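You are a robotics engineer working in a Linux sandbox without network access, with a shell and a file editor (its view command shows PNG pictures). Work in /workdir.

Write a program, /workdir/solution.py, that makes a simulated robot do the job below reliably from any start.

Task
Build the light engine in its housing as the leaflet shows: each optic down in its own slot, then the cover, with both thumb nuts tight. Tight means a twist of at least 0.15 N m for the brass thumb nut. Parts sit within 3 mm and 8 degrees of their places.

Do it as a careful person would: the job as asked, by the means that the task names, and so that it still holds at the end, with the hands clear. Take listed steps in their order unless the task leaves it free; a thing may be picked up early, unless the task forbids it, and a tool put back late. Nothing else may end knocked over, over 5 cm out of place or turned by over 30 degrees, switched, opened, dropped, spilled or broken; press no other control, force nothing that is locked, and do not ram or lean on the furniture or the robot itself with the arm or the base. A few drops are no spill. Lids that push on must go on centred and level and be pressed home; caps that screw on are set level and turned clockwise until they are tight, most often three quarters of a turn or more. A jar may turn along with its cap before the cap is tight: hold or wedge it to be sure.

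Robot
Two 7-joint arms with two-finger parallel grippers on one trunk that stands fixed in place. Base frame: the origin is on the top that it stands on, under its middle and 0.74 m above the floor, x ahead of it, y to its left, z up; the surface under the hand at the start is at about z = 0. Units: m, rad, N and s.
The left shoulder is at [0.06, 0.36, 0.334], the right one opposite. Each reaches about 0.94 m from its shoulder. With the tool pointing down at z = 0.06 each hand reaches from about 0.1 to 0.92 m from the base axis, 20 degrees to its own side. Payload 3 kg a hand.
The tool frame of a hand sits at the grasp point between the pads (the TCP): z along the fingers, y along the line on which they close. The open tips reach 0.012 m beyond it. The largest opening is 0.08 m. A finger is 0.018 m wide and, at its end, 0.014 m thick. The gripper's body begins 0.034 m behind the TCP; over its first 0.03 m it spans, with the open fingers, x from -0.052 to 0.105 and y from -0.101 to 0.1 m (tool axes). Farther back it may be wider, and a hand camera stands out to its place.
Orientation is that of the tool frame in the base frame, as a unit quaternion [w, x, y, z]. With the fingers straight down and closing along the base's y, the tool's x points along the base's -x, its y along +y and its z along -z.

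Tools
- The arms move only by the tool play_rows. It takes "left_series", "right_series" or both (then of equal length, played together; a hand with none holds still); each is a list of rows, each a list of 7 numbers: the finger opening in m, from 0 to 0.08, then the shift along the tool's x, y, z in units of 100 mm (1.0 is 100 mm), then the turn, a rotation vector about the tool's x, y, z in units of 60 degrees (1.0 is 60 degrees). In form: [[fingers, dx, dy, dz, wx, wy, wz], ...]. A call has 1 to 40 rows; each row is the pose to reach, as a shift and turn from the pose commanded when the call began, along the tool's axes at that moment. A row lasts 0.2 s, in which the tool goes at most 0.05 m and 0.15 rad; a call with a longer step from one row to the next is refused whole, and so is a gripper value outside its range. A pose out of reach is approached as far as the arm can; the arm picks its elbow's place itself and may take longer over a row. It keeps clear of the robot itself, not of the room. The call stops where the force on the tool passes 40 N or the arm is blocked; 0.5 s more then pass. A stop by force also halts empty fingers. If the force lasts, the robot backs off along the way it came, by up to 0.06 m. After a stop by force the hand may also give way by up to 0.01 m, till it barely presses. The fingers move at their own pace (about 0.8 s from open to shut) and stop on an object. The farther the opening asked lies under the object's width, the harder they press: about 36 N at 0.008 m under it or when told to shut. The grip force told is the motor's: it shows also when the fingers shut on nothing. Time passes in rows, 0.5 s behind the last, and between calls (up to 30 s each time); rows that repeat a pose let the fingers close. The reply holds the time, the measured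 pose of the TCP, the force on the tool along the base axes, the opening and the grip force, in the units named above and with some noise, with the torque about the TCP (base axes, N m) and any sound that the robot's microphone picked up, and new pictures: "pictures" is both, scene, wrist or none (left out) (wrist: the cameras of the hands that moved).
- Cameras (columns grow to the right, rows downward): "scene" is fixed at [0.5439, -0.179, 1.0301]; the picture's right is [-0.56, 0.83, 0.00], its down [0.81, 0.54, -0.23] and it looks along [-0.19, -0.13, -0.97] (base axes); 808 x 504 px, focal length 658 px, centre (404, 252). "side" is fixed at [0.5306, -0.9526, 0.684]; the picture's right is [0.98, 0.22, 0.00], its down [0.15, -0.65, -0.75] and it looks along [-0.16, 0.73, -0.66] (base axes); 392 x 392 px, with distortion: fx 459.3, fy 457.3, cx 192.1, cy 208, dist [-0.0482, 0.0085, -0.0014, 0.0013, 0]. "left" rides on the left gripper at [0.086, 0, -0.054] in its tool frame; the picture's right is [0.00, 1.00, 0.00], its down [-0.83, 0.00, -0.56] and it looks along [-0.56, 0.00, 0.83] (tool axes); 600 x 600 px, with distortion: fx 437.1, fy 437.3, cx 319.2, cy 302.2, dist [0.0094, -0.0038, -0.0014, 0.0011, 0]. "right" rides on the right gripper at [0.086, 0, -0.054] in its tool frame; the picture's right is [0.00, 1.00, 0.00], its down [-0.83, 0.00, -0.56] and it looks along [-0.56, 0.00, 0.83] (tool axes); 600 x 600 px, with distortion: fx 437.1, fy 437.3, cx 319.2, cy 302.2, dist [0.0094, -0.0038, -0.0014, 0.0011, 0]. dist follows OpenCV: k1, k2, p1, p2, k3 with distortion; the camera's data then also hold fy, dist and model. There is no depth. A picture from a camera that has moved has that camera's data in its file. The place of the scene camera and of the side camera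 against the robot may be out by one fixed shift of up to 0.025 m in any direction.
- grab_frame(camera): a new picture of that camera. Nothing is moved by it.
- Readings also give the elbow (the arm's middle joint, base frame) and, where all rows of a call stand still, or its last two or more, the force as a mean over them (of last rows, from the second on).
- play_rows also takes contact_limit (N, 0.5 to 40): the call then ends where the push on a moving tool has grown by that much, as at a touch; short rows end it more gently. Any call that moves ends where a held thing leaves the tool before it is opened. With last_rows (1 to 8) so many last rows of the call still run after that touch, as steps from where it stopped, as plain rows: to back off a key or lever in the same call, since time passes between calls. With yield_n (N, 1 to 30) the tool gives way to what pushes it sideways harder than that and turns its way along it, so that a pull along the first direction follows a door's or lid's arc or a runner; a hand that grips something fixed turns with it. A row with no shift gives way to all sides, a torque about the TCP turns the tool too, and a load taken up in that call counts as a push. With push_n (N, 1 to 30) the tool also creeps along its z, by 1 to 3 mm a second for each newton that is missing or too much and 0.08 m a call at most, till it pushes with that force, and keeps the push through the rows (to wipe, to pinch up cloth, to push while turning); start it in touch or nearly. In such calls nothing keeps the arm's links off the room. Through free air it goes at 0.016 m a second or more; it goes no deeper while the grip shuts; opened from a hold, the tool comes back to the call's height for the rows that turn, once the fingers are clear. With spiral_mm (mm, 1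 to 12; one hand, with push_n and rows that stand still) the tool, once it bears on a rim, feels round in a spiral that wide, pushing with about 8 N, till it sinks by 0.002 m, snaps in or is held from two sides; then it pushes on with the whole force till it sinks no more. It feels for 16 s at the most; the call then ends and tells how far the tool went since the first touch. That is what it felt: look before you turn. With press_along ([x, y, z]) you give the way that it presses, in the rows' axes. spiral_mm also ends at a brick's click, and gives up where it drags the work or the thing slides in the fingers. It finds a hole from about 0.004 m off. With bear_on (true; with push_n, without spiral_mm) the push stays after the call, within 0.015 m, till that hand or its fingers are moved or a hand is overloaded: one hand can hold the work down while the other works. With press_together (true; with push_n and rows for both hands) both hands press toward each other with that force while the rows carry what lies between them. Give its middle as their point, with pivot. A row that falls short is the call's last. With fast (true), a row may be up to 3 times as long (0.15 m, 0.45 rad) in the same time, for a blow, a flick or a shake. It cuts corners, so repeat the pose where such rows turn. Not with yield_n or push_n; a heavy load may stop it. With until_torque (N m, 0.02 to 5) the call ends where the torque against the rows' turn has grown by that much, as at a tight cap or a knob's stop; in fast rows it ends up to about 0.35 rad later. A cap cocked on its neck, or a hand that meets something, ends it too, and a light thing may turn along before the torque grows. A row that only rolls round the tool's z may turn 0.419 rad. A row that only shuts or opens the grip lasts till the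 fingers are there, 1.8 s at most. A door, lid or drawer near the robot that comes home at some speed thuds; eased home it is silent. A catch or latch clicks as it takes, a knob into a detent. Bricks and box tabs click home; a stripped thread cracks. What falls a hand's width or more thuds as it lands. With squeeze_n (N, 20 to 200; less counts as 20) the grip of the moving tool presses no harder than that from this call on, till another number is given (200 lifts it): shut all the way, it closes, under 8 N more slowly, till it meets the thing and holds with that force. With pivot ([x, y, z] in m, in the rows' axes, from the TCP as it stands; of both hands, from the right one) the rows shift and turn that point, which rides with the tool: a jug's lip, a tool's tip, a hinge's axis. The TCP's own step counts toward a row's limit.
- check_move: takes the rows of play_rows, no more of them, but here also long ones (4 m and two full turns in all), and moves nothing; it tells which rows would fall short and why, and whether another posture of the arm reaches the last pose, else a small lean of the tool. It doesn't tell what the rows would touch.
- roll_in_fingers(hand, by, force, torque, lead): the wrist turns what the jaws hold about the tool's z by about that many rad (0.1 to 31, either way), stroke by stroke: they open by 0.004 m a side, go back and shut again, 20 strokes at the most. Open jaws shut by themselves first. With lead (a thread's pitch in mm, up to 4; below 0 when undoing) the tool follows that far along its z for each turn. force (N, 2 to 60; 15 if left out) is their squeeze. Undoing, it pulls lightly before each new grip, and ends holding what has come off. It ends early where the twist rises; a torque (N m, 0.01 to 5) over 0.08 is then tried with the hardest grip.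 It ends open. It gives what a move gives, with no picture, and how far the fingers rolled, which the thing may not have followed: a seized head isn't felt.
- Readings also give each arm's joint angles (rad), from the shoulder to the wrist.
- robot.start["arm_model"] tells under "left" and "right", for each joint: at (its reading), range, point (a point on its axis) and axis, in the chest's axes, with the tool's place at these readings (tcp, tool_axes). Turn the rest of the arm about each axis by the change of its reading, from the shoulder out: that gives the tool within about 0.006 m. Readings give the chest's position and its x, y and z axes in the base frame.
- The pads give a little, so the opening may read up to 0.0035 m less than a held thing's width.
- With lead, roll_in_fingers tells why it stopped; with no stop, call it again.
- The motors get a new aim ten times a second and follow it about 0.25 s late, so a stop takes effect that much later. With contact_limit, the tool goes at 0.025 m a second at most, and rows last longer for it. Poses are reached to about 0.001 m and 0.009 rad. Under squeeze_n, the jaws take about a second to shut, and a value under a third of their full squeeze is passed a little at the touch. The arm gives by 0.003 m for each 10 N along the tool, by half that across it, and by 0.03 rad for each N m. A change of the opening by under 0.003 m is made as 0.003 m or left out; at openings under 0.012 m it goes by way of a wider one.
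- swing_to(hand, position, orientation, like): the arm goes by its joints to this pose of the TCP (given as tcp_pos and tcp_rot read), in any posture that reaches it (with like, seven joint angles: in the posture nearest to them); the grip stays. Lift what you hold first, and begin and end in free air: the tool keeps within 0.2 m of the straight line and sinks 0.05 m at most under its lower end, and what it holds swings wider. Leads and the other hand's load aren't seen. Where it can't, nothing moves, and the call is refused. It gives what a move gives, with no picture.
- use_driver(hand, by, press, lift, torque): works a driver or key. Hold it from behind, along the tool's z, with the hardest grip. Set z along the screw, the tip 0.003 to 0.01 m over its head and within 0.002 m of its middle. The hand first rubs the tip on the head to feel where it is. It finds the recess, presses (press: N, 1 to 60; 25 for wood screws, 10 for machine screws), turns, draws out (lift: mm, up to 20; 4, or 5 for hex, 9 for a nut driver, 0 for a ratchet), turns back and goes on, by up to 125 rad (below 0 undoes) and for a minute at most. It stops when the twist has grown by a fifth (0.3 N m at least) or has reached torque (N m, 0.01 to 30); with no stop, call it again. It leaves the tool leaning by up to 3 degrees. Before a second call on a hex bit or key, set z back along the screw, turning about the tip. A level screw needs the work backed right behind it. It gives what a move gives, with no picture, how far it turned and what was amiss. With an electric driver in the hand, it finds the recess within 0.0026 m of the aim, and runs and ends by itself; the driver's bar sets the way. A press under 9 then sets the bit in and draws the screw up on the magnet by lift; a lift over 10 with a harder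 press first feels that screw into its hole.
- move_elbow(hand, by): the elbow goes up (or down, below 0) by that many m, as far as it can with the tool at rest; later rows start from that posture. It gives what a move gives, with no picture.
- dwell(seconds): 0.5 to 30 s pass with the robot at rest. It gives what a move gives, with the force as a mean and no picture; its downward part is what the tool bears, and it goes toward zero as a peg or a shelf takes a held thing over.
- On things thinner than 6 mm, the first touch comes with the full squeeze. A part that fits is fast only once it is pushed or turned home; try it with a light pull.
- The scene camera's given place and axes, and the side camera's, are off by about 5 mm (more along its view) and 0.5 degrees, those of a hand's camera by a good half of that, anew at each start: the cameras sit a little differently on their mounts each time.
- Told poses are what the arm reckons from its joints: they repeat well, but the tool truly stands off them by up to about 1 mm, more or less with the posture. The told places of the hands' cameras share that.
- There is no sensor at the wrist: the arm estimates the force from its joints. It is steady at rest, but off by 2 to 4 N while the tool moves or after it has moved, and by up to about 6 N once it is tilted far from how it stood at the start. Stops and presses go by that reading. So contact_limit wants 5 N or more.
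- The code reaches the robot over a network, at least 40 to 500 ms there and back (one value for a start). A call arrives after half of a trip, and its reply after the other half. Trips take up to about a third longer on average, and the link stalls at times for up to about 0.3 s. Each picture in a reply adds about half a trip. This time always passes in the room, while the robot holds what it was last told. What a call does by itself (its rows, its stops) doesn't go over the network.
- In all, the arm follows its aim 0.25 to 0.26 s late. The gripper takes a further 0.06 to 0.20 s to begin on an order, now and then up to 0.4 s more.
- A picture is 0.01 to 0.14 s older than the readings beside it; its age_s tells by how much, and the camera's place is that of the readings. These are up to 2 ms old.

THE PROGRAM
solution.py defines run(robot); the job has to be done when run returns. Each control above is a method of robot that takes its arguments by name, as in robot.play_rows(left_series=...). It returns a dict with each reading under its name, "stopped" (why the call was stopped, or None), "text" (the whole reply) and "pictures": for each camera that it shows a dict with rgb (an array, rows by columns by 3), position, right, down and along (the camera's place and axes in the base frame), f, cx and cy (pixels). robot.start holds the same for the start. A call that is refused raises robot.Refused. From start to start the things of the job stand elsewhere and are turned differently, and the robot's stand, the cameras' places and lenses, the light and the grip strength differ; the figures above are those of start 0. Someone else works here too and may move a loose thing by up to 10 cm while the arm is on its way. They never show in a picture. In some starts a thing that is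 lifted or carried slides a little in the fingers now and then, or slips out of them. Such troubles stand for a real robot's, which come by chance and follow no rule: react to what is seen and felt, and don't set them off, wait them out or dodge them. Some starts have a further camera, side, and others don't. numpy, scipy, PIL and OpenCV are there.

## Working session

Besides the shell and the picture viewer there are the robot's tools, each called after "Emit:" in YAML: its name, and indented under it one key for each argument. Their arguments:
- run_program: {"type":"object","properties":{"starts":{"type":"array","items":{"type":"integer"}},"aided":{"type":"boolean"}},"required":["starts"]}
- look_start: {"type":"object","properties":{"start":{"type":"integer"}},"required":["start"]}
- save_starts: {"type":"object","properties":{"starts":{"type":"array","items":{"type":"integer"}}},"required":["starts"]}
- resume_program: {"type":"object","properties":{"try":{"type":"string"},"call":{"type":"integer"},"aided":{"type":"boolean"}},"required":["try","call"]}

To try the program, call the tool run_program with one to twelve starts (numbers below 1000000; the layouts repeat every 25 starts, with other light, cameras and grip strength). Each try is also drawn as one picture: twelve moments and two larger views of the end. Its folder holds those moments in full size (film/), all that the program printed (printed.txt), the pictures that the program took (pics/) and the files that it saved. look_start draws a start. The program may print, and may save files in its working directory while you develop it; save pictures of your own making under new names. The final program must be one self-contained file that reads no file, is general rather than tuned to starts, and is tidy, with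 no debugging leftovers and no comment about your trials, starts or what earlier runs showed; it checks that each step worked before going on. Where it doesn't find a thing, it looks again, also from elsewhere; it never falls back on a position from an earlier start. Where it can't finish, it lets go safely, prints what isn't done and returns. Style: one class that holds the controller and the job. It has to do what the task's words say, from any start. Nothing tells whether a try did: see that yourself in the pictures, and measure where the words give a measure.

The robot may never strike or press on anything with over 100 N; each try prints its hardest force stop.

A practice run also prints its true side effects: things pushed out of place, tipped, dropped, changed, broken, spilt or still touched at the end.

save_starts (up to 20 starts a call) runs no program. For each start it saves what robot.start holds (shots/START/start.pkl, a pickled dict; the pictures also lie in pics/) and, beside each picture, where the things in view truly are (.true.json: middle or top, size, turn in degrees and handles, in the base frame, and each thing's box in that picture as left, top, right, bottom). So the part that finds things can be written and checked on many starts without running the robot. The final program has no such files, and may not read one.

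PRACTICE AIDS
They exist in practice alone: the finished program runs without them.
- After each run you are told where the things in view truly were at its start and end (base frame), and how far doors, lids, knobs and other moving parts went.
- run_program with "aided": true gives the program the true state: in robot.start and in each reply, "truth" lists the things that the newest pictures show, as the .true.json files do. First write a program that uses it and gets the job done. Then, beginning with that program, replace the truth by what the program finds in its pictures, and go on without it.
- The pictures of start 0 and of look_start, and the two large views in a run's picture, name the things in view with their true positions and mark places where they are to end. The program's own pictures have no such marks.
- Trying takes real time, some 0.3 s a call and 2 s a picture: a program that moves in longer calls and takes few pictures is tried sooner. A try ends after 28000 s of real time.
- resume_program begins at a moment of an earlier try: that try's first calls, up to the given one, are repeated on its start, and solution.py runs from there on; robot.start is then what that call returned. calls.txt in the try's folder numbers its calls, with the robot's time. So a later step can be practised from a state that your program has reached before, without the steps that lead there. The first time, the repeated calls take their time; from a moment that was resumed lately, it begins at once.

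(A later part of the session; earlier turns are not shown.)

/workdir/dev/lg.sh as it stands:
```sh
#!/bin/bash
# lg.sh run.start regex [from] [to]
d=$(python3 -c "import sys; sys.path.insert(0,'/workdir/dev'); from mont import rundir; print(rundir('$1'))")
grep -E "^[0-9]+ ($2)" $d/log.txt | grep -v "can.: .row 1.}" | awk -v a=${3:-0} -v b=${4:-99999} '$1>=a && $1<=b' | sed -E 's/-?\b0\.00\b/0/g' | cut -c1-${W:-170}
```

```bash
cd /workdir && cat src/e_ctrl.py
```

```text
# ---------------------------------------------------------------- controller and job

TOUCH, SQUEEZE, TORQUE = 9.0, 40.0, .27
ATTEMPTS = 24
# Where along the housing a hand's camera aims to be calibrated, with its range, tilt and twist.
CALIBRATION_VIEWS = ((-50, 300, 10, -110), (30, 180, 0, -110), (-130, 200, 0, -70), (-20, 200, 34, -45),
                     (40, 180, 0, 0), (-140, 180, 0, 0), (-50, 280, 34, 45), (-130, 180, 0, 110),
                     (20, 220, 30, 110))


def without(items, ignored):
    return [item for item in items if all(item is not other for other in ignored)]


class LightEngineBuilder:
    """Keeps a map of the bench, drives the arms through it and does the leaflet's steps."""

    def __init__(self, robot):
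        self.robot = robot
        self.arms = [self.new_arm(side) for side in ("left", "right")]
        self.main = self.active = None
        self.failures, self.beyond = [], []
        self.housing = self.new_thing("housing", HOUSING)
        self.rack = self.new_thing("rack", RACK)
        self.leaflet = self.new_thing("leaflet", LEAFLET)
        self.parts = [self.new_thing(name, KINDS[name].shape, holder) for name, holder in HOLDERS]
        self.parts += [self.new_thing(name, KINDS[name].shape)
                       for name in ("cover", "objective", "prism", "nut", "nut")]
        self.things = [self.housing, self.leaflet, self.rack, *self.parts]
        self.note(robot.start)

    def new_arm(self, side):
        model = self.robot.start["arm_model"][side]
        x, y, _ = np.subtract(model["tcp"], model["point"][0])
        middle, sense = np.mean(model["range"][6]), np.sign(model["axis"][6][2])
        return Record(side=side, plain=unrolled(model["at"]), bearing=np.degrees(np.arctan2(y, x)),
                      gap=80.0, touched=False, load=None, held=None, width=0.0, by_wall=False,
                      error=np.eye(4), table=None, calibrated=False, housing=None,
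                      shoulder=1000 * np.add(self.robot.start["chest position"], model["point"][0]),
                      wrist_middle=middle, wrist_sense=sense, twist=np.degrees(middle) * sense)

    @staticmethod
    def new_thing(name, form, holder=None):
        """pose is None while the thing is not found; place is set once it is built in."""
        return Record(name=name, form=form, home=holder, holder=holder, pose=None, place=None,
                      exact=holder is not None, guesses=[])

    # -------- the map

    def clutter(self, *ignored):
        things = without(self.things, [*ignored, *(arm.load for arm in self.arms)])
        return joined(boxes_of(thing.form, thing.pose) for thing in things if thing.pose is not None)

    def body(self, *ignored):
        return joined([boxes_of(MAST, np.eye(4)),
                       *(boxes_of(ARM_BASE, shift(*arm.shoulder[:2])) for arm in self.arms),
                       *(arm_boxes(arm, arm.pose, 80, arm.elbow) for arm in without(self.arms, ignored))])

    def bounds(self):
        return joined([] if self.housing.pose is None else [boxes_of(OUT_OF_BOUNDS, self.housing.pose)])

    def room(self, arm, *ignored):
        """Gives a function that tells the least gap around the arm and its load at a pose."""
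        lost = [boxes_of(thing.form, thing.guesses[0]) for thing in self.missing() if thing.guesses]
        things, body = joined([self.clutter(*ignored), self.bounds(), *lost]), self.body(arm, *ignored)

        def gap_at(pose, gap, load=None, held=None):
            frames, halves = boxes_of(hand_shape(gap), pose)
            loads = [boxes_of(load.form, shift(z=-sag) @ pose @ held) for sag in (0, SLIDE) if load]
            hand = joined([(frames, halves), *loads])
            return min(clearance(joined([hand, link_boxes(arm, pose)]), things, 15),
                       clearance(hand, body, 18) - 3, lowest(hand[0][FINGER_BOXES:], hand[1][FINGER_BOXES:]))

        return gap_at

    # -------- moving

    def note(self, reply):
        for arm in self.arms:
            w, *xyz = reply[f"{arm.side}_tcp_rot"]
            arm.pose = shift(*1000 * np.array(reply[f"{arm.side}_tcp_pos"]))
            arm.pose[:3, :3] = Rotation.from_quat([*xyz, w]).as_matrix()
            arm.opening = 1000 * reply[f"{arm.side}_finger_gap"]
            arm.elbow = 1000 * np.array(reply[f"{arm.side}_elbow"])
            arm.joints = reply[f"{arm.side}_joint angles"]
            arm.force = np.array(reply[f"{arm.side}_wrist_force"])
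        return reply

    @staticmethod
    def series(arm, poses):
        rows, spin = [], np.zeros(3)
        for pose in poses:
            step = step_of(inv(arm.pose) @ pose)
            spin = min(step[3:], step[3:] - 360 * unit(step[3:]), key=lambda same: norm(same - spin))
            rows.append(np.r_[arm.gap / 1000, step[:3] / 100, spin / 60].tolist())
        return {f"{arm.side}_series": rows}

    def play(self, arm, poses, **options):
        """Runs through the poses and comes to rest; tells whether nothing stopped the arm."""
        for first in range(0, len(poses), 30):
            some = poses[first:first + 30]
            rows = between(arm.pose, some[0]) + some[1:] + some[-1:]
            stopped = self.note(self.robot.play_rows(**self.series(arm, rows), **options))["stopped"] or ""
            arm.touched = "as much as was asked" in stopped or "passed its limit" in stopped
            if arm.load and (arm.opening < max(arm.width - 3.5, 1) or "left the tool" in stopped):
                lost, arm.load = arm.load, None
                raise RuntimeError(f"the {lost.name} slipped out of the fingers")
            if "on something outside" in stopped:
                self.raise_elbow(arm)
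            if stopped:
                return False
        return True

    def raise_elbow(self, arm):
        if norm(arm.elbow - posture(arm, arm.pose).elbow) > 60:
            log("elbow", arm.side, arm.joints, norm(arm.elbow - posture(arm, arm.pose).elbow), carry(inv(self.housing.pose), arm.elbow) if self.main else 0)  #DEV
            with suppress(self.robot.Refused):
                self.note(self.robot.move_elbow(hand=arm.side, by=.2))
            log("raised", arm.joints, norm(arm.elbow - posture(arm, arm.pose).elbow), arm.opening)  #DEV

    def swing(self, arm, joints):
        """Changes an arm's posture to the one nearest to the joint angles; the tool ends where it is."""
        with suppress(self.robot.Refused):
            self.note(self.robot.swing_to(
                hand=arm.side, position=(arm.pose[:3, 3] / 1000).tolist(), like=joints,
                orientation=np.roll(Rotation.from_matrix(arm.pose[:3, :3]).as_quat(), 1).tolist()))

    def unroll(self, arm):
        """In free air, hands the roll of an upright upper arm over to the shoulder's first joint."""
        if abs(arm.joints[2]) > .5 and norm(arm.elbow - posture(arm, arm.pose).elbow) < 70:
            gap_at = self.room(arm)
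            if all(gap_at(shift(z=-sag) @ arm.pose, 80, arm.load, arm.held) >= 15 for sag in (0, 30, 60)):
                log("unroll", arm.joints, polar(arm, arm.pose), _N.t); before = arm.pose  #DEV
                self.swing(arm, unrolled(arm.joints))
                log("unrolled", arm.joints, inv(before) @ arm.pose, _N.t, arm.opening)  #DEV

    def follow(self, arm, way):
        """Runs along a way; an arm that may be by the wall goes in short stretches and keeps its elbow up."""
        if arm is self.main:
            return self.play(arm, way)
        while way:
            room = clearance((shift(*arm.elbow)[None], np.ones((1, 3))), self.bounds(), 200)
            rows = int(np.clip((room - 50) / 30, 1, 5))
            if not self.play(arm, way[:rows]):
                return False
            if self.main: _N.wall = max(getattr(_N, "wall", 0), carry(inv(self.housing.pose), arm.elbow)[1])  #DEV
            way = way[rows:]
            self.raise_elbow(arm)
            self.unroll(arm)
        return True

    def glide(self, arm, goal, pace=20.0, **options):
        return self.play(arm, between(arm.pose, goal, pace), **options)

    def set_gap(self, arm, gap, **options):
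        arm.gap = float(np.clip(gap, 0, 80))
        self.play(arm, [arm.pose], **options)

    def close_gently(self, arm, width):
        """Narrows the fingers in small steps till they meet something; squeezes unless that jams the hand."""
        free = arm.force
        for gap in np.arange(width + 1.2, -3, -3.2):
            self.set_gap(arm, gap)
            log("closing", gap, arm.opening, arm.force - free)  #DEV
            if arm.touched or norm(arm.force - free) > 2 * TOUCH:
                log("jam", gap, arm.opening, arm.force - free)  #DEV
                return False
            if arm.opening > arm.gap + 1:
                break
        self.set_gap(arm, 0, squeeze_n=SQUEEZE)
        return not arm.touched

    def in_reach(self, arm, *legs):
        """Asks the robot whether it can follow these lists of poses."""
        if not all(legs):
            return False
        every = sum(map(len, legs)) // (38 - len(legs)) + 1
        poses = [pose for leg in legs for pose in leg[::-every][::-1]]
        try:
            return "fall short" not in self.robot.check_move(**self.series(arm, poses))["text"]
        except self.robot.Refused:
            return False

    def way_to(self, arm, goal):
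        gap_at = self.room(arm)
        return route(arm, arm.pose, goal, lambda pose: gap_at(pose, round(arm.opening), arm.load, arm.held))

    def travel(self, arm, goal):
        way = self.way_to(arm, goal)
        return self.in_reach(arm, way) and self.follow(arm, way) and distance(arm.pose, goal) < 8

    def unwind(self, arm):
        """Brings an arm whose elbow has wandered round back to its plain posture."""
        if abs(arm.joints[2]) < 1 and norm(arm.elbow - posture(arm, arm.pose).elbow) < 130:
            return
        log("unwind", arm.joints, arm.elbow - posture(arm, arm.pose).elbow)  #DEV
        self.raise_elbow(arm)
        for _ in range(4):
            if self.travel(arm, from_polar(arm, (arm.bearing, 420, 380, -arm.twist, 0, 0))):
                break
            eased = shift(z=60) @ arm.pose @ turn("z", .4 * wrist_turn(arm, arm.wrist_middle))
            if self.room(arm)(eased, 80) >= 10:
                self.glide(arm, eased, 5, contact_limit=2 * TOUCH)
            log("eased", arm.joints, arm.pose)  #DEV
        if arm.pose[2, 3] > 250:
            self.swing(arm, arm.plain)
        log("unwound", arm.joints)  #DEV

    def park(self, arm):
        """Takes an arm up and as far to its own side as the bounds allow."""
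        gap_at = self.room(arm)
        for outward in range(60, -90, -10):
            bearing, radius = np.sign(arm.shoulder[1]) * outward, 460 if outward > 0 else 330
            goal = from_polar(arm, (bearing, radius, 560, -arm.twist, 0, 0))
            if gap_at(goal, 80) >= 15 and (distance(arm.pose, goal) < 8 or self.travel(arm, goal)):
                return

    def take_over(self, arm):
        if self.active is not arm:
            self.active = arm
            self.park(self.other(arm))

    def other(self, arm):
        return self.arms[arm is self.arms[0]]

    # -------- seeing

    def view_of(self, picture, arm=None):
        told = shift(*1000 * np.array(picture["position"]))
        axes = np.transpose([picture["right"], picture["down"], picture["along"]])
        told[:3, :3] = Rotation.from_matrix(axes).as_matrix()
        view = Record(image=np.asarray(picture["rgb"], np.float32), told=told, frame=told,
                      fx=picture["f"], fy=picture.get("fy", picture["f"]), cx=picture["cx"], cy=picture["cy"],
                      dist=picture.get("dist", [0] * 5), robot=self.body(arm))
        view.mask = np.zeros(view.image.shape[:2], np.float32)
        if arm:
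            frames, halves = boxes_of(hand_shape(round(arm.opening)), arm.pose)
            view.robot = joined([view.robot, (frames[:FINGER_BOXES], halves[:FINGER_BOXES])])
            view.frame = told @ arm.error
        view.table = table_colour(view, joined([view.robot, self.clutter(), self.bounds()]))
        if arm:
            arm.table = view.table = view.table if arm.table is None else arm.table
        return view

    def look(self, arm):
        return self.view_of(self.robot.grab_frame(camera=arm.side)["pictures"][arm.side], arm)

    def view_poses(self, arm, target, range_, tilt=CAMERA_TILT, twist=None):
        """Free poses that look at a point, those nearest to the wished tilt and twist first."""
        twist = polar(arm, arm.pose)[3] if twist is None else twist
        gap_at, choices = self.room(arm), []
        for heading, lean in product(range(0, 360, 30), (0, -17, 17, -34)):
            pose = camera_pose(target, heading, tilt + lean, range_)
            safe = self.leaflet.pose is not None or pose[2, 3] > 290
            if safe and strain(arm, pose) < .5 and gap_at(pose, 80) >= 15:
                cost = abs(polar(arm, pose)[3] - twist) + 4 * abs(lean) + 100 * strain(arm, pose)
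                choices.append((cost, pose))
        return [pose for _, pose in sorted(choices, key=lambda choice: choice[0])]

    def look_from(self, arm, poses):
        for pose in poses[:5]:
            self.take_over(arm)
            if self.travel(arm, pose):
                return self.look(arm)
        return None

    def look_at(self, arm, *wish):
        return self.look_from(arm, self.view_poses(arm, *wish))

    def seek(self, view, thing, centre, radius):
        """Seeks a thing that stands on the bench; if the picture shows it, the map is updated."""
        form, covered, best = self.form_of(thing), self.clutter(thing, *self.riders(thing)), 0
        slack = (4, 4, 0, 0, 0, 3 if form.period else 0)
        guesses = detect(view, form, centre, radius, joined([covered, view.robot, self.bounds()]))
        for (likeness, pose), flip in product(guesses, (0, 180) if thing.name == "objective" else (0,)):
            if likeness > .4:
                found = fit([view], form, pose @ turn("z", flip), slack, covered)
                log("seek", thing.name, likeness, found.support, found.count, ps(found.pose))  #DEV
                if found.support > .55 and found.support + likeness > max(best, 1.3):
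                    best = found.support + likeness
                    self.put(thing, found.pose)
        return best > 0

    def riders(self, thing):
        return [part for part in self.parts if thing is self.rack and part.holder is not None]

    def form_of(self, thing):
        loads = [piece for part in self.riders(thing) for piece in plate_solids(part.name, part.holder)]
        return shape(thing.form.solids + loads) if loads else thing.form

    def put(self, thing, pose):
        thing.pose, thing.exact = pose, False
        for part in self.riders(thing):
            part.pose = None if pose is None else pose @ part.holder

    def missing(self):
        return [thing for thing in self.things if thing.pose is None and thing.holder is None]

    def search(self, near):
        """Looks over the bench, beginning near a point, until nothing is missing."""
        spots = carry(self.housing.pose, [(x, y, 0) for x in (-600, -340, -80, 180) for y in (-110, 190)])
        for spot in sorted(spots, key=lambda spot: norm(spot - near)):
            if not self.missing():
                return
            view = self.look_at(self.main, spot, 470) or self.look_at(self.other(self.main), spot, 470)
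            for thing in self.missing() if view else ():
                self.seek(view, thing, spot, 300)

    def find_housing(self):
        for arm in self.arms:
            self.travel(arm, from_polar(arm, (polar(arm, arm.pose)[0], 330, 560, -arm.twist, 0, 0)))
        middle = np.array([350.0, 0, 0])
        for camera in ("scene", "side"):
            if camera in self.robot.start["pictures"]:
                view = self.view_of(self.robot.grab_frame(camera=camera)["pictures"][camera])
                if self.seek(view, self.housing, middle, 600):
                    break
        else:
            if not any(self.seek(self.look(arm), self.housing, middle, 600) for arm in self.arms):
                raise RuntimeError("the housing is not to be seen")
        self.main = min(self.arms, key=lambda arm: norm(arm.shoulder - self.housing.pose[:3, 3]))
        self.other(self.main).by_wall = True
        middle = carry(self.housing.pose, HOUSING.middle)
        for twist in (None, -60, 60):
            view = self.look_at(self.main, middle, 470, CAMERA_TILT, twist)
            if view and self.seek(view, self.housing, middle, 120):
                self.park(self.other(self.main))
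                return
        raise RuntimeError("the housing does not show from nearby")

    def find_leaflet(self):
        views = []
        for twist in (0, -60, 60):
            for spot in carry(self.housing.pose, [(-170, 170, 0), (130, 170, 0)]):
                views += filter(None, [self.look_at(self.main, spot, 470, 17, twist)])
            if views:
                guess = detect_leaflet(views, self.housing.pose)
                found = fit(views, LEAFLET, guess, (5, 5, 3, 0, 0, 1.5), self.clutter())
                log("leaflet", len(views), found.support, found.count, inv(self.housing.pose) @ found.pose)  #DEV
                if found.support > .4:
                    self.leaflet.pose = found.pose
                    return
        raise RuntimeError("the leaflet is not to be seen")

    def calibrate(self, arm):
        """Finds how a hand's camera sits on its mount and where, by that arm's reckoning, the housing is."""
        if arm.calibrated:
            return
        doubt = np.array([3, 3, 4, .3, .3, .3, 30, 30, 1, .1, .1, 3])
        start, errors, matches = self.housing.pose, np.zeros(12), []

        def misses(guess):
            mount, pose = nudge(guess[:6]), start @ nudge(guess[6:])
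            offsets = [(project(m.view, carry(pose, m.points), m.view.told @ mount) - m.pixels) * m.normals
                       for m in matches]
            return np.concatenate([guess / doubt, .5 * np.concatenate(offsets).sum(axis=1)])

        for x, range_, tilt, twist in CALIBRATION_VIEWS:
            view = self.look_at(arm, carry(start, (x, 50, FLOOR)), range_, tilt, twist)
            if not view:
                continue
            slack = (1, 1, 1, .3, .3, .3) if len(matches) > 3 else (3, 3, 3, .3, .3, .7)
            found = fit([view], HOUSING, start @ nudge(errors[6:]), slack, self.clutter(self.housing))
            if found.support > .6:
                matches += found.matches
                errors = least_squares(misses, errors).x
                arm.error = nudge(errors[:6])
            log("cal", found.support, found.count, errors, 2 * np.std(misses(errors)))  #DEV
        if len(matches) < 3:
            raise RuntimeError("the housing does not show clearly from close by")
        arm.housing, arm.calibrated = start @ nudge(errors[6:]), True
```

```bash
cd /workdir && cat src/d_arm.py; ls runs | tail -20; cat dev/nuts.py
```

```text
# ---------------------------------------------------------------- arms

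STAND_OFF, LIFT, SLIDE, PAD = 45.0, 34.0, 14.0, 9.0


def polar(arm, pose):
    """A tool pose as bearing and radius from the shoulder, height, wrist twist and lean."""
    x, y = pose[:2, 3] - arm.shoulder[:2]
    bearing = np.degrees(np.arctan2(y, x))
    local = turn("z", -bearing) @ pose @ DOWN
    lean = unit(np.array([-local[1, 2], local[0, 2], 0])) * slant(local)
    twist = (yaw_of(nudge([0, 0, 0, *-lean]) @ local) - arm.twist + 180) % 360 - 180
    return np.array([bearing, np.hypot(x, y), pose[2, 3], twist, *lean[:2]])


def from_polar(arm, place):
    bearing, radius, height, twist, *lean = place
    return (level(*arm.shoulder[:2], 0, bearing) @ nudge([radius, 0, height, *lean, 0])
            @ turn("z", twist + arm.twist) @ DOWN)


def arc(arm, start, goal):
    """Poses between two polar places, two for each row of a move."""
    change = goal - start
    length = norm([np.radians(change[0]) * max(start[1], goal[1]), *change[1:3]])
    leaning = np.radians(norm(start[4:]) + norm(goal[4:]))
    spin = abs(change[0] + change[3]) + norm(change[4:]) + abs(change[0]) * leaning
    count = 2 * int(np.ceil(max(length / 44, spin / 8)))
    return [from_polar(arm, start + change * (index + 1) / count) for index in range(count)]


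def posture(arm, pose):
    """Where wrist and elbow are for a tool pose, with the elbow up.

    The strain is 0 for a pose in easy reach and rises to 1 where a joint is at its end. For an
    arm by the wall it also rises where the elbow would swing out: folded up, or with the wrist
    about to flip.
    """
    axis = pose[:3, 2]
    top = pose[:3, 3] - 207 * axis
    ahead = forearm = unit((top - arm.shoulder) * (1, 1, 0))
    for _ in range(3):
        heading = forearm + .7 * ahead
        offset = unit(heading - (heading @ axis) * axis)
        wrist = top - 88 * offset
        stretch, along = norm(wrist - arm.shoulder), unit(wrist - arm.shoulder)
        up = unit((0, 0, 1) - along[2] * along)
        run = min((327 ** 2 - 393 ** 2 + stretch ** 2) / (2 * stretch), 327)
        rise = np.sqrt(max(327 ** 2 - run ** 2, 0))
        dip = np.arctan2(rise, stretch - run) + np.radians(12)
        forearm = np.cos(dip) * along - np.sin(dip) * up
    bend = np.degrees(np.arctan2(forearm @ offset, forearm @ axis))
    across = unit(forearm - (forearm @ axis) * axis) if arm.by_wall else offset
    twist = np.degrees(np.arctan2(-across @ pose[:3, 1], -across @ pose[:3, 0]))
    flipped = np.cross(axis, offset) @ np.cross((0, 0, 1), ahead)
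    folded = 236 + 550 * max(0, .63 + axis[2])
    strain = max(0, (folded - stretch) / 18, (stretch - 660) / 45, (-15 - bend) / 15, 2 * flipped,
                 (abs((twist - arm.twist + 180) % 360 - 180) - 125) / 30, 3 * (.8 - across @ offset),
                 arm.by_wall * (290 - min(stretch, norm(pose[:2, 3] - arm.shoulder[:2]))) / 18)
    return Record(wrist=wrist, elbow=arm.shoulder + run * along + rise * up, strain=strain)


def unrolled(joints):
    """Joint angles for much the same posture without a roll of the upper arm."""
    first, second, roll, *others = joints
    return [first + roll, float(second * np.cos(roll)), 0.0, *others]


def wrist_turn(arm, joint):
    """The turn about the tool's z that brings an arm's last joint to an angle."""
    return np.degrees(arm.joints[6] - joint) * arm.wrist_sense


def strain(arm, *poses):
    return max(posture(arm, pose).strain for pose in poses)


def limb(start, end, radius):
    along = unit(end - start)
    across = unit(np.cross(along, (.01, .02, 1)))
    frame = shift(*(start + end) / 2)
    frame[:3, :3] = np.transpose([along, across, np.cross(along, across)])
    return frame[None], np.array([[norm(end - start) / 2 + .7 * radius, radius, radius]])


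def link_boxes(arm, pose, elbow=None):
    """The links of an arm; unless it is given, the elbow is taken to be up."""
    joints = posture(arm, pose)
    elbow = joints.elbow if elbow is None else elbow
    return joined([limb(*carry(pose, [(0, 0, -165), (0, 0, -250)]), 65),
                   limb(joints.wrist, elbow, 75), limb(elbow, arm.shoulder, 75)])


def arm_boxes(arm, pose, gap, elbow):
    return joined([boxes_of(hand_shape(gap), pose), link_boxes(arm, pose, elbow)])


def effort(arm, tool, width, gap_at, leeway=0.0):
    """How awkward it is for an arm to take or leave something of a width at a pose."""
    worst = strain(arm, tool, tool @ shift(z=-STAND_OFF), shift(z=LIFT) @ tool)
    if worst >= 1:
        return np.inf
    free = leeway + min(gap_at(tool @ shift(z=-back), width + 6) for back in (0, 20))
    return 20 * worst + 25 / free if free > .9 and leeway + gap_at(tool, width) > .4 else np.inf


def route(arm, start, goal, gap_at):
    """A free way that rises, swings round the shoulder and sinks to the goal.

    Low ways that rise and sink straight are tried first, then ever wider detours.
    """
    limits = [(end, gap_at(end) - 1) for end in (start, goal)]
    strained = max(1, strain(arm, start) + .2)

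    def free(pose, margin):
        needed = min(gap + .2 * norm((pose - end)[:2, 3]) + .1 * angle(pose, end) for end, gap in limits)
        return strain(arm, pose) < strained and gap_at(pose) >= min(needed, margin)

    def passable(here, there, margin):
        poses = arc(arm, here, there)[::-1]
        return all(free(pose, margin) for first in (0, 2, 1, 3) for pose in poses[first::4])

    ends = np.array([polar(arm, start), polar(arm, goal)])
    dice, reached = np.random.default_rng(0), ([], [])
    for scatter, height in product(np.arange(0, 1.2, .1) ** .5, (0, 100, 125, 160, 220, 320, 440)):
        margin = 10 - 5 * scatter
        tops = ends + scatter * (dice.standard_normal((2, 6)) * (9, 70, 0, 0, 0, 0)
                                 + dice.uniform(0, .5, (2, 6)) * (ends[::-1] - ends))
        tops[:, 2] = np.maximum(ends[:, 2], height)
        for side, top in enumerate(tops):
            if not passable(ends[side], top, margin):
                continue
            reached[side].append(top)
            for other in sorted(reached[1 - side][::-1], key=lambda place: abs(place[2] - top[2]))[:3]:
                if passable(top, other, margin):
                    stops = [ends[0], *((other, top) if side else (top, other)), ends[1]]
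                    legs = [arc(arm, *pair) for pair in zip(stops, stops[1:])]
                    return [pose for leg in legs for pose in leg[1::2] + leg[-1:]] or [goal]
    return None


def around(pose, margin):
    """One-pose legs a little to each side of a pose."""
    return [[shift(*margin * np.array([x, y, -.5])) @ pose] for x, y in ((1, 0), (0, 1), (-1, 0), (0, -1))]


def camera_pose(target, heading, tilt, range_):
    """The tool pose that puts the target in the middle of the hand's picture."""
    return level(*target, heading) @ DOWN @ turn("y", tilt) @ inv(
        shift(*carry(HAND_CAMERA, (0, 0, range_))))


def above_table(tool, gap):
    return slant(tool @ DOWN) < 66 and lowest(*boxes_of(hand_shape(gap), tool)) > .9


def clear_of(form, pose, tool, gap):
    """Tells whether the fingers can close on a shape without their tips dragging over it."""
    return clearance(boxes_of(hand_shape(gap + 2), tool @ shift(z=1.1)), boxes_of(form, pose)) > .85


@lru_cache(maxsize=None)
def firm_grips(name):
    """The tool poses, in an upright part's frame, that hold it well enough to build it in."""
    kind, grips = KINDS[name], []
    for hold, sign, tilt in product(kind.pinches, (1, -1), (0,) if name == "nut" else range(-30, 31, 15)):
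        yaw = np.degrees(np.arctan2(-sign * hold.axis[0], sign * hold.axis[1]))
        for rise in range(5):
            tool = level(*hold.point, yaw) @ shift(z=rise) @ DOWN @ turn("y", tilt)
            if name == "nut" or clear_of(kind.shape, np.eye(4), tool, hold.width):
                cost = hold.cost + abs(tilt) / 2
                grips.append(Record(pose=tool, width=hold.width, least=hold.width, cost=cost))
                break
    return grips


def face_pairs(form, pose):
    """Opposite faces of a shape's solids that the pads can meet, squarely or held level."""
    yaws = range(0, 1 if form.period else 90, 15)
    for yaw, (piece, core), axis in product(yaws, zip(form.solids, form.cores), range(3)):
        like = pose @ turn("z", yaw)
        frame, half = like @ piece.frame, core.copy()
        if axis < 2 and core[0] < piece.half[0]:
            half[axis], half[1 - axis] = piece.half[axis], .01
        normal = frame[:3, axis]
        if piece.outline == "plain" and piece.half.min() > 1.5 and half[axis] < 36 and abs(normal[2]) < .7:
            aslant = half[axis] > 8 and .06 < abs(normal[2]) < .42
            for closing in (normal, unit(normal * (1, 1, 0))) if aslant else (normal,):
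                yield Record(pose=like, middle=frame[:3, 3], spans=(frame[:3, :3] * half).T,
                             axis=axis, closing=closing)


def bites(faces, tool, shifts):
    """For each shift of a tool pose, how far the lesser of the pads reaches onto its face."""
    pad, edges = tool[:3, [0, 2]].T * PAD, np.delete(faces.spans, faces.axis, axis=0)
    sides = np.vstack([pad, edges])
    ways = unit(np.cross(sides, faces.closing)).T
    reach = np.abs(sides @ ways).sum(axis=0) - np.abs(faces.spans[faces.axis] @ ways)
    return np.min(reach - np.abs((carry(tool, (0, 0, 12 - PAD)) + shifts - faces.middle) @ ways), axis=-1)


def loose_grips(form, pose):
    """The tool poses, in a shape's frame, that catch enough of it as it lies to shift it."""
    grips, heights = [], np.arange(45, -10, -.25)
    for faces, tilt in product(face_pairs(form, pose), (0, 15, -15, 28, -28, 43, -43, 50, -50, 60, -60)):
        up = unit((0, 0, 1) - faces.closing * faces.closing[2])
        side, tool = np.cross(up, faces.closing), shift(*faces.middle)
        tool[:3, :3] = np.transpose([side, faces.closing, -up])
        tool = tool @ turn("y", tilt)
        least = 2 * norm(faces.spans[faces.axis])
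        width = np.ceil(2 * np.abs(faces.spans @ faces.closing).sum() - .1)
        unease = slant(tool @ DOWN) / 2 + abs(width - least) + 5 * (least < 9)
        for offset in np.arange(-7, 8) * (5 if form.period else 2.5):
            shifts = offset * side + heights[:, None] * up
            reached = bites(faces, tool, shifts)
            for bite in (3.7, 6, 11):
                moved = shift(*shifts[np.argmax(reached >= bite)]) @ tool
                if reached.max() >= bite and clear_of(form, faces.pose, moved, width):
                    lever = norm((carry(moved, (0, 0, PAD)) - carry(pose, form.middle))[:2])
                    cost = (60 + 2 * lever) / bite + unease
                    grips += [Record(pose=inv(pose) @ way, width=width, least=least, cost=cost)
                              for way in (moved, moved @ turn("z", 180)) if above_table(way, width + 6)]
    return sorted(grips, key=lambda grip: grip.cost)


def rough_grips(form, pose):
    """The tool poses, in a shape's frame, that close round whatever sticks up; it may turn in them."""
    points = np.concatenate([carry(frame, LATTICE * half) for frame, half in zip(*boxes_of(form, pose))])
    for yaw, tilt, offset in product(range(0, 360, 15), (0, 25, -25), range(-16, 17, 8)):
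        tool = level(*carry(pose, form.middle), yaw) @ DOWN @ turn("y", tilt) @ shift(x=offset)
        slab = carry(inv(tool), points)
        slab = slab[np.abs(slab[:, 0]) < PAD + 1]
        for bite in (6, 10, 15) if len(slab) and np.ptp(slab[:, 0]) > PAD else ():
            caught = slab[slab[:, 2] < slab[:, 2].min() + bite + 1]
            low, high = caught[:, 1].min(), caught[:, 1].max()
            skew = caught[caught[:, 1] < low + 1].mean(axis=0) - caught[caught[:, 1] > high - 1].mean(axis=0)
            moved = tool @ shift(0, (low + high) / 2, slab[:, 2].min() + bite - 12)
            width = np.ceil(high - low + 2)
            if width < 72 and above_table(moved, width + 6) and clear_of(form, pose, moved, width):
                yield Record(pose=inv(pose) @ moved, width=width, least=4,
                             cost=30 + 120 / bite + 2 * norm(skew[::2]) + abs(offset) + abs(tilt) / 2)


def likes_of(part, pose):
    """The poses in which a part looks the same as in the given one."""
    return [pose @ turn("z", yaw) for yaw in range(0, 360, part.form.period or 30)]


def sits_at(part, pose, place):
    """Tells whether a part in a pose is as good as at a place."""
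    off = norm(carry(pose, part.form.middle) - carry(place, part.form.middle))
    if not part.form.period:
        return off < 2.5 and slant(inv(place) @ pose) < 6
    return off < 2.5 and min(angle(pose, like) for like in likes_of(part, place)) < 6


046_start65
046_start66
046_start67
046_start69
046_start73
047_start58
048_start63
049_start63
050_start101
050_start74
050_start75
050_start77
050_start80
050_start82
050_start86
050_start88
050_start89
050_start93
050_start95
050_start96
import glob,re,sys,numpy as np
rows=[]
for f in sorted(sum((glob.glob('/workdir/runs/%03d_start*/log.txt'%int(r)) for r in sys.argv[2:]),[])):
    cur=None
    for l in open(f):
        m=re.match(r'(\d+) option (\w+) nut .* (\[[^\[]*\])$',l)
        if m: cur=[f.split('/')[-2].replace('_start','.')[1:]+':'+m[1],m[2][0],eval(m[3])[1],eval(m[3])[3],[]]; rows.append(cur)
        m=re.match(r'\d+ roll (\S+) (\d+)',l)
        if m: r=(float(m[1]),int(m[2]))
        m=re.match(r'\d+ nut .*\| \S+ \S+ (\S+)\] (\[[^\[]*\])$',l)
        if m and cur: j=eval(m[2]); cur[4].append((*r,j[2],j[4],j[6],float(m[1])))
rows=[r for r in rows if r[4]]
rows.sort(key=lambda r:-max(abs(x[2]) for x in r[4]))
print(len(rows))
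for r in rows[:int(sys.argv[1])]+rows[-6:]: print(*r[:4],' | '.join('%.1f/%d j3 %.1f j5 %.1f j7 %.1f y%.0f'%x for x in r[4][:3]))
```

```bash
cd /workdir && W=260 bash dev/lg.sh 50.80 "roll|nut|leant|elbow|raised|unw|STEP" 790 860; cat dev/hooks.py | head -120; cat dev/x20.py; cat dev/x11.py
```

```text
790 roll 2.08 3  []
791 nut 0.92 201 [-0.18 -0.33 0.67 | 0 0 0] [0.08 0.05 17.70 | -179.82 -0.49 -103.87] [0.449, 0.246, 0.658, 2.69, -0.541, 0.286, -3.081]
795 STEP nut
819 roll 3.14 3  ['the right upper arm leant on something, up to 631 N', 'hardest press of base, trunk or arm so far: 630 N', 'stops so far: 1']
820 nut 0.92 193 [-0.25 1.83 6.55 | 0 0 0] [1.93 5.58 25.79 | 179.85 -1.21 103.94] [2.0, 0.97, -1.368, 2.669, 1.456, 0.941, 2.063]
822 elbow right [1.986, 0.887, -1.347, 2.676, 1.396, 0.873, -0.403] 290.37 [-274.98 -103.81 520.44]
823 raised [1.353, 0.185, -0.862, 2.782, 0.524, 0.278, 0.133] 59.01 34.90
824 roll 17.80 7  ['hardest press of base, trunk or arm so far: 630 N', 'stops so far: 1']
825 nut 0.90 194 [-0.23 1.07 3.60 | 0 0 0] [0.01 1.13 22.49 | -179.80 -0.43 125.90] [1.531, 0.26, -0.997, 2.756, 0.764, 0.325, 2.066]
828 roll 17.54 8  ['hardest press of base, trunk or arm so far: 630 N', 'stops so far: 1']
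829 nut 0.91 200 [-0.48 -0.02 1.11 | 0 0 0] [-0.18 0.46 17.69 | -179.90 0.19 -142.58] [0.883, 0.148, -0.45, 2.794, 0.269, 0.223, 0.831]
832 roll 0.54 2  ['hardest press of base, trunk or arm so far: 630 N', 'stops so far: 1']
833 nut 0.91 199 [0.44 -0.09 1.01 | 0 0 0] [0.91 -0.87 17.19 | -179.99 0.08 -53.33] [0.518, 0.131, -0.134, 2.805, 0.084, 0.208, -0.6]


# ---- development hooks
import pickle as _pk, time as _tm, traceback as _tb
_REC = []; _N = Record(calls=0, pic=0, t=0.0, t0=_tm.process_time(), truth=None)
_LOG = open("log.txt", "w")
def _f(a):
    if isinstance(a, (float, np.floating)): return "%.2f" % a
    if isinstance(a, np.ndarray): return ps(a) if a.shape == (4, 4) else "[" + " ".join("%.2f" % x for x in a.ravel()) + "]"
    return str(a)
def log(*a):
    _LOG.write("%d %s\n" % (_N.calls, " ".join(map(_f, a)))); _LOG.flush()
def ps(T):
    e = Rotation.from_matrix(T[:3, :3]).as_euler('xyz', degrees=True); return '[%.2f %.2f %.2f | %.2f %.2f %.2f]' % (*T[:3, 3], *e)
def _slim(v):
    return Record(**{k: x for k, x in vars(v).items() if k not in ("image", "mask")})
_fit0, _detect0, _view0 = fit, detect, LightEngineBuilder.view_of
def _name(form):
    for n, k in KINDS.items():
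        if k.shape is form: return n
    return "housing" if form is HOUSING else "leaflet" if form is LEAFLET else "rack"
def fit(views, form, pose, slack, covered):
    r = _fit0(views, form, pose, slack, covered)
    _REC.append(Record(op="fit", call=views[-1].call if views else -1, name=_name(form), views=[_slim(v) for v in views], form=form if _name(form) == "rack" else None, pose=pose, slack=slack, covered=tuple(c.astype(np.float32) for c in covered), out=r.pose, support=r.support, count=r.count))
    return r
def detect(view, form, centre, radius, covered, *a):
    r = _detect0(view, form, centre, radius, covered, *a)
    _REC.append(Record(op="detect", call=view.call, name=_name(form), views=[_slim(view)], form=form if _name(form) == "rack" else None, centre=centre, radius=radius, covered=tuple(c.astype(np.float32) for c in covered), args=a, out=r))
    return r
def _view(self, picture, arm=None):
    v = _view0(self, picture, arm); v.call = _N.calls; v.sum = int(v.image.astype(np.int64).sum()); v.tool = arm.pose if arm else None
    return v
LightEngineBuilder.view_of = _view
class _Spy:
    def __init__(s, r): s.r = r; s.start = r.start; s.Refused = r.Refused
    def __getattr__(s, n):
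        def call(**k):
            _N.calls += 1
            try: r = getattr(s.r, n)(**k)
            except s.r.Refused as e:
                log("REFUSED", n, str(e)[:200]); raise
            if r.get("stopped"): log("STOP", "touch" if "as much as was asked" in r["stopped"] else r["stopped"])
            if n == "check_move" and "short" in r["text"]: log("short", r["text"][r["text"].find("("):][:120])
            if n == "roll_in_fingers": log("roll", r["fingers rolled"], r["strokes"], r.get("heard", ""), [l for l in r["text"].splitlines() if "leant" in l or "so far" in l])
            elif n != "check_move" and n != "grab_frame" and not (n == "move_elbow" and "leant" not in r["text"]):
                x = {a: b for a, b in r.items() if a not in s.start and "mean" not in a and "so far" not in a and "allow" not in a and "stopped in" not in a}
                if x: log("extra", x)
            _N.t = r.get("time", _N.t); _N.truth = r.get("truth") or _N.truth
            return r
        return call
_SNAP = {}
def snap(b):
    forms = [t.form for t in b.things]
    for t in b.things: t.form = None
    _SNAP[_N.calls] = _pk.dumps({k: v for k, v in vars(b).items() if k not in ("robot", "failures", "beyond") and not callable(v)})
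    for t, f in zip(b.things, forms): t.form = f
def restore(b, blob):
    import zlib, base64
    vars(b).update(_pk.loads(zlib.decompress(base64.b85decode(blob))))
    for t in b.things: t.form = KINDS[t.name].shape if t.name in KINDS else {"housing": HOUSING, "rack": RACK, "leaflet": LEAFLET}[t.name]
    b.note(b.robot.dwell(seconds=.5))
def run(robot):
    b = LightEngineBuilder(_Spy(robot))
    try: DEV_MAIN(b) if "DEV_MAIN" in globals() else b.build()
    except Exception: log("CRASH", _tb.format_exc()); print(_tb.format_exc().splitlines()[-1])
    log("END sim", _N.t, "cpu", _tm.process_time() - _N.t0, "wall", getattr(_N, "wall", 0))
    _pk.dump(_SNAP, open("snap.pkl", "wb"))
    _pk.dump(_REC, open("rec.pkl", "wb"))
_found0 = LightEngineBuilder.put_found
def _found(self, part, pose):
    _found0(self, part, pose); m = carry(part.pose, part.form.middle)
    c = [(norm(1000 * np.array(t["centre"]) - m), t.get("tilt", 0)) for t in _N.truth or [] if part.name.split()[0] in t["name"] and "centre" in t]
    log("found", part.name, "slant %.0f" % slant(part.pose), carry(inv(self.housing.pose), m), "holder" * (part.holder is not None), "placed" * (part.place is not None), "truth %.1f %s" % min(c) if c else "")
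LightEngineBuilder.put_found = _found
# look at the state
def DEV_MAIN(b):
    for a in b.arms: print(a.side, ps(a.pose), polar(a, a.pose).round(), a.joints)
    for c in ("scene", "left", "right"): b.robot.grab_frame(camera=c)
    with suppress(b.robot.Refused): b.robot.grab_frame(camera="side")
# go on with the job from a snapshot
def DEV_MAIN(b):
    fresh = [dict(vars(a)) for a in b.arms]
    restore(b, BLOB)
    for a, f in zip(b.arms, fresh):
        for k in ("wrist_middle", "wrist_sense"): setattr(a, k, f[k])
        a.by_wall = a is not b.main
        if not hasattr(a, "housing"): a.housing = b.housing.pose
    for t in b.parts:
        if t.place is not None: t.place = next(p for n, p in STEPS if np.allclose(p, t.place))
        if t.holder is not None: t.holder = t.home
    b.survey = b.inspect = lambda: None
    b.build()
```

```bash
cd /workdir && python3 dev/nuts.py 30 46 50
```

```text
46
50.80:802 r 371 -21 3.1/3 j3 -1.4 j5 1.5 j7 2.1 y104 | 17.8/7 j3 -1.0 j5 0.8 j7 2.1 y126 | 17.5/8 j3 -0.5 j5 0.3 j7 0.8 y-143
50.75:884 r 422 -8 3.1/2 j3 -0.7 j5 0.6 j7 2.1 y-120 | 18.0/7 j3 -0.7 j5 0.5 j7 2.1 y-118 | 16.9/8 j3 -0.2 j5 0.2 j7 0.6 y-17
50.101:1023 l 343 -37 3.1/3 j3 1.2 j5 -1.0 j7 -0.7 y120 | 18.5/7 j3 1.3 j5 -1.2 j7 -3.3 y-36 | 16.8/8 j3 0.7 j5 -0.4 j7 -1.4 y102
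50.80:757 l 401 -20 3.1/3 j3 0.3 j5 -0.2 j7 -1.0 y30 | 18.5/7 j3 1.1 j5 -1.1 j7 -3.3 y-137 | 15.6/8 j3 0.6 j5 -0.5 j7 -0.8 y31
46.73:682 r 342 37 3.1/3 j3 1.0 j5 -0.6 j7 -1.0 y-150 | 18.7/7 j3 0.3 j5 -0.1 j7 1.7 y36 | 16.6/8 j3 0.6 j5 -0.3 j7 -0.9 y-167
46.58:1225 l 494 -25 3.1/3 j3 0.4 j5 -0.3 j7 -1.0 y-120 | 18.5/7 j3 1.0 j5 -1.0 j7 -3.4 y77 | 16.4/8 j3 0.7 j5 -0.6 j7 -1.1 y-141
50.93:647 l 493 -25 3.1/3 j3 0.5 j5 -0.5 j7 -0.9 y150 | 18.5/7 j3 1.0 j5 -1.0 j7 -3.4 y-12 | 15.8/8 j3 0.5 j5 -0.5 j7 -0.6 y164
46.56:562 l 493 -25 3.1/3 j3 0.5 j5 -0.4 j7 -0.9 y90 | 18.5/7 j3 1.0 j5 -1.0 j7 -3.4 y-73 | 16.2/9 j3 0.6 j5 -0.5 j7 -0.8 y90
46.59:964 l 493 -25 3.1/3 j3 0.3 j5 -0.3 j7 -1.0 y30 | 18.5/7 j3 1.0 j5 -1.0 j7 -3.4 y-135 | 16.0/8 j3 0.6 j5 -0.5 j7 -0.8 y30
46.65:813 l 493 -25 3.1/3 j3 0.3 j5 -0.3 j7 -1.0 y89 | 18.5/7 j3 1.0 j5 -1.0 j7 -3.4 y-74 | 16.0/8 j3 0.6 j5 -0.6 j7 -0.9 y86
50.77:541 l 494 -25 3.1/3 j3 0.2 j5 -0.2 j7 -1.1 y180 | 18.5/7 j3 1.0 j5 -1.0 j7 -3.4 y16 | 16.0/8 j3 0.6 j5 -0.6 j7 -1.1 y159
50.96:512 l 494 -25 3.1/3 j3 0.3 j5 -0.2 j7 -1.1 y180 | 18.5/7 j3 1.0 j5 -1.0 j7 -3.4 y14 | 15.6/8 j3 0.5 j5 -0.5 j7 -0.6 y-169
46.66:701 l 494 -25 3.1/3 j3 0.1 j5 -0.1 j7 -1.1 y-30 | 18.5/7 j3 1.0 j5 -1.0 j7 -3.4 y165 | 15.6/9 j3 0.6 j5 -0.5 j7 -0.8 y-26
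46.73:769 r 422 -8 3.1/2 j3 -0.7 j5 0.6 j7 2.1 y-120 | 18.1/7 j3 -0.9 j5 0.8 j7 2.1 y-126 | 17.0/8 j3 -0.3 j5 0.2 j7 0.7 y-24
46.53:628 r 343 37 0.7/1 j3 0.8 j5 -0.3 j7 -0.2 y-176 | 17.8/7 j3 0.2 j5 -0.2 j7 1.8 y64 | 18.5/7 j3 0.2 j5 -0.1 j7 1.7 y65
46.54:659 r 423 -8 3.1/2 j3 -0.7 j5 0.6 j7 2.1 y-180 | 18.0/7 j3 -0.8 j5 0.7 j7 2.1 y175 | 17.5/8 j3 -0.4 j5 0.3 j7 1.0 y-104
46.59:1039 r 422 -8 3.1/2 j3 -0.8 j5 0.7 j7 2.0 y180 | 18.7/7 j3 -0.8 j5 0.7 j7 2.1 y178 | 16.1/8 j3 -0.0 j5 0.0 j7 -0.9 y16
46.58:1270 r 422 -8 3.1/2 j3 -0.7 j5 0.6 j7 2.1 y-120 | 18.1/7 j3 -0.8 j5 0.7 j7 2.1 y-124 | 16.6/8 j3 -0.2 j5 0.1 j7 0.4 y-4
50.86:622 r 369 22 3.1/3 j3 0.7 j5 -0.4 j7 -0.9 y-90 | 18.5/7 j3 0.2 j5 -0.2 j7 1.8 y110 | 16.4/8 j3 0.7 j5 -0.5 j7 -0.9 y-89
46.60:818 r 422 -8 3.1/3 j3 0.5 j5 -0.4 j7 -0.3 y150 | 18.9/7 j3 -0.8 j5 0.7 j7 2.1 y-34 | 16.1/8 j3 -0.1 j5 0.0 j7 -0.3 y130
46.67:717 r 422 -8 3.1/2 j3 -0.7 j5 0.6 j7 2.1 y-90 | 18.3/7 j3 -0.8 j5 0.7 j7 2.1 y-94 | 17.1/9 j3 -0.2 j5 0.1 j7 0.3 y30
50.101:941 l 423 9 3.1/2 j3 0.7 j5 -0.5 j7 -3.4 y-30 | 18.9/7 j3 0.8 j5 -0.7 j7 -3.6 y-51 | 15.6/8 j3 0.4 j5 -0.3 j7 -1.2 y108
46.66:752 r 422 -8 3.1/2 j3 -0.7 j5 0.6 j7 2.1 y-90 | 18.5/7 j3 -0.8 j5 0.7 j7 2.1 y-95 | 16.5/8 j3 -0.3 j5 0.2 j7 0.5 y15
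50.74:706 r 423 -8 3.1/2 j3 -0.8 j5 0.6 j7 2.1 y180 | 18.3/7 j3 -0.8 j5 0.7 j7 2.1 y175 | 16.0/8 j3 -0.2 j5 0.1 j7 -0.1 y-38
50.96:560 r 423 -8 3.1/2 j3 -0.8 j5 0.6 j7 2.1 y90 | 18.5/7 j3 -0.7 j5 0.6 j7 2.1 y91 | 16.6/8 j3 -0.3 j5 0.2 j7 -0.1 y-130
46.53:701 r 423 -8 3.1/2 j3 -0.8 j5 0.6 j7 2.1 y-90 | 18.3/7 j3 -0.7 j5 0.6 j7 2.1 y-90 | 17.3/9 j3 -0.2 j5 0.2 j7 0.3 y26
50.95:632 r 422 -8 3.1/2 j3 -0.8 j5 0.6 j7 2.1 y-30 | 18.3/7 j3 -0.7 j5 0.7 j7 2.1 y-32 | 16.8/8 j3 -0.3 j5 0.3 j7 0.2 y89
46.62:709 r 422 -8 3.1/2 j3 -0.7 j5 0.6 j7 2.1 y30 | 18.3/7 j3 -0.8 j5 0.6 j7 2.1 y28 | 16.6/8 j3 -0.3 j5 0.2 j7 0.3 y149
50.93:692 r 423 -8 3.1/2 j3 -0.7 j5 0.6 j7 2.1 y-90 | 18.3/7 j3 -0.7 j5 0.6 j7 2.1 y-89 | 16.9/8 j3 -0.1 j5 0.1 j7 0.1 y47
46.56:669 r 422 -8 3.1/2 j3 -0.7 j5 0.6 j7 2.1 y-150 | 18.3/7 j3 -0.7 j5 0.6 j7 2.1 y-151 | 17.0/8 j3 -0.3 j5 0.2 j7 0.4 y-39
50.82:584 l 779 -32 3.1/3 j3 0.2 j5 -0.2 j7 -1.3 y30 | 17.8/7 j3 0.6 j5 -0.6 j7 -3.2 y-92 | 17.2/8 j3 0.4 j5 -0.5 j7 -2.1 y-21
50.75:740 r 342 37 3.1/2 j3 0.3 j5 -0.1 j7 1.7 y60 | 18.7/7 j3 0.2 j5 -0.1 j7 1.7 y64 | 17.1/8 j3 0.4 j5 -0.2 j7 0.2 y155
50.74:672 r 342 37 3.1/2 j3 0.4 j5 -0.1 j7 1.8 y1 | 18.7/7 j3 0.3 j5 -0.1 j7 1.7 y4 | 14.9/7 j3 0.3 j5 -0.2 j7 1.0 y45
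46.69:553 r 342 37 3.1/2 j3 0.3 j5 -0.1 j7 1.8 y60 | 18.7/7 j3 0.2 j5 -0.2 j7 1.7 y66 | 14.9/8 j3 0.4 j5 -0.1 j7 0.7 y123
46.60:699 r 342 37 3.1/2 j3 -0.3 j5 0.0 j7 1.7 y30 | 19.0/7 j3 0.2 j5 -0.1 j7 1.8 y25 | 15.3/7 j3 0.3 j5 -0.1 j7 1.1 y71
50.86:735 r 371 -21 3.1/3 j3 0.3 j5 -0.1 j7 -0.3 y90 | 18.0/7 j3 -0.1 j5 0.1 j7 1.8 y-42 | 17.4/8 j3 0.0 j5 -0.1 j7 0.7 y31
```

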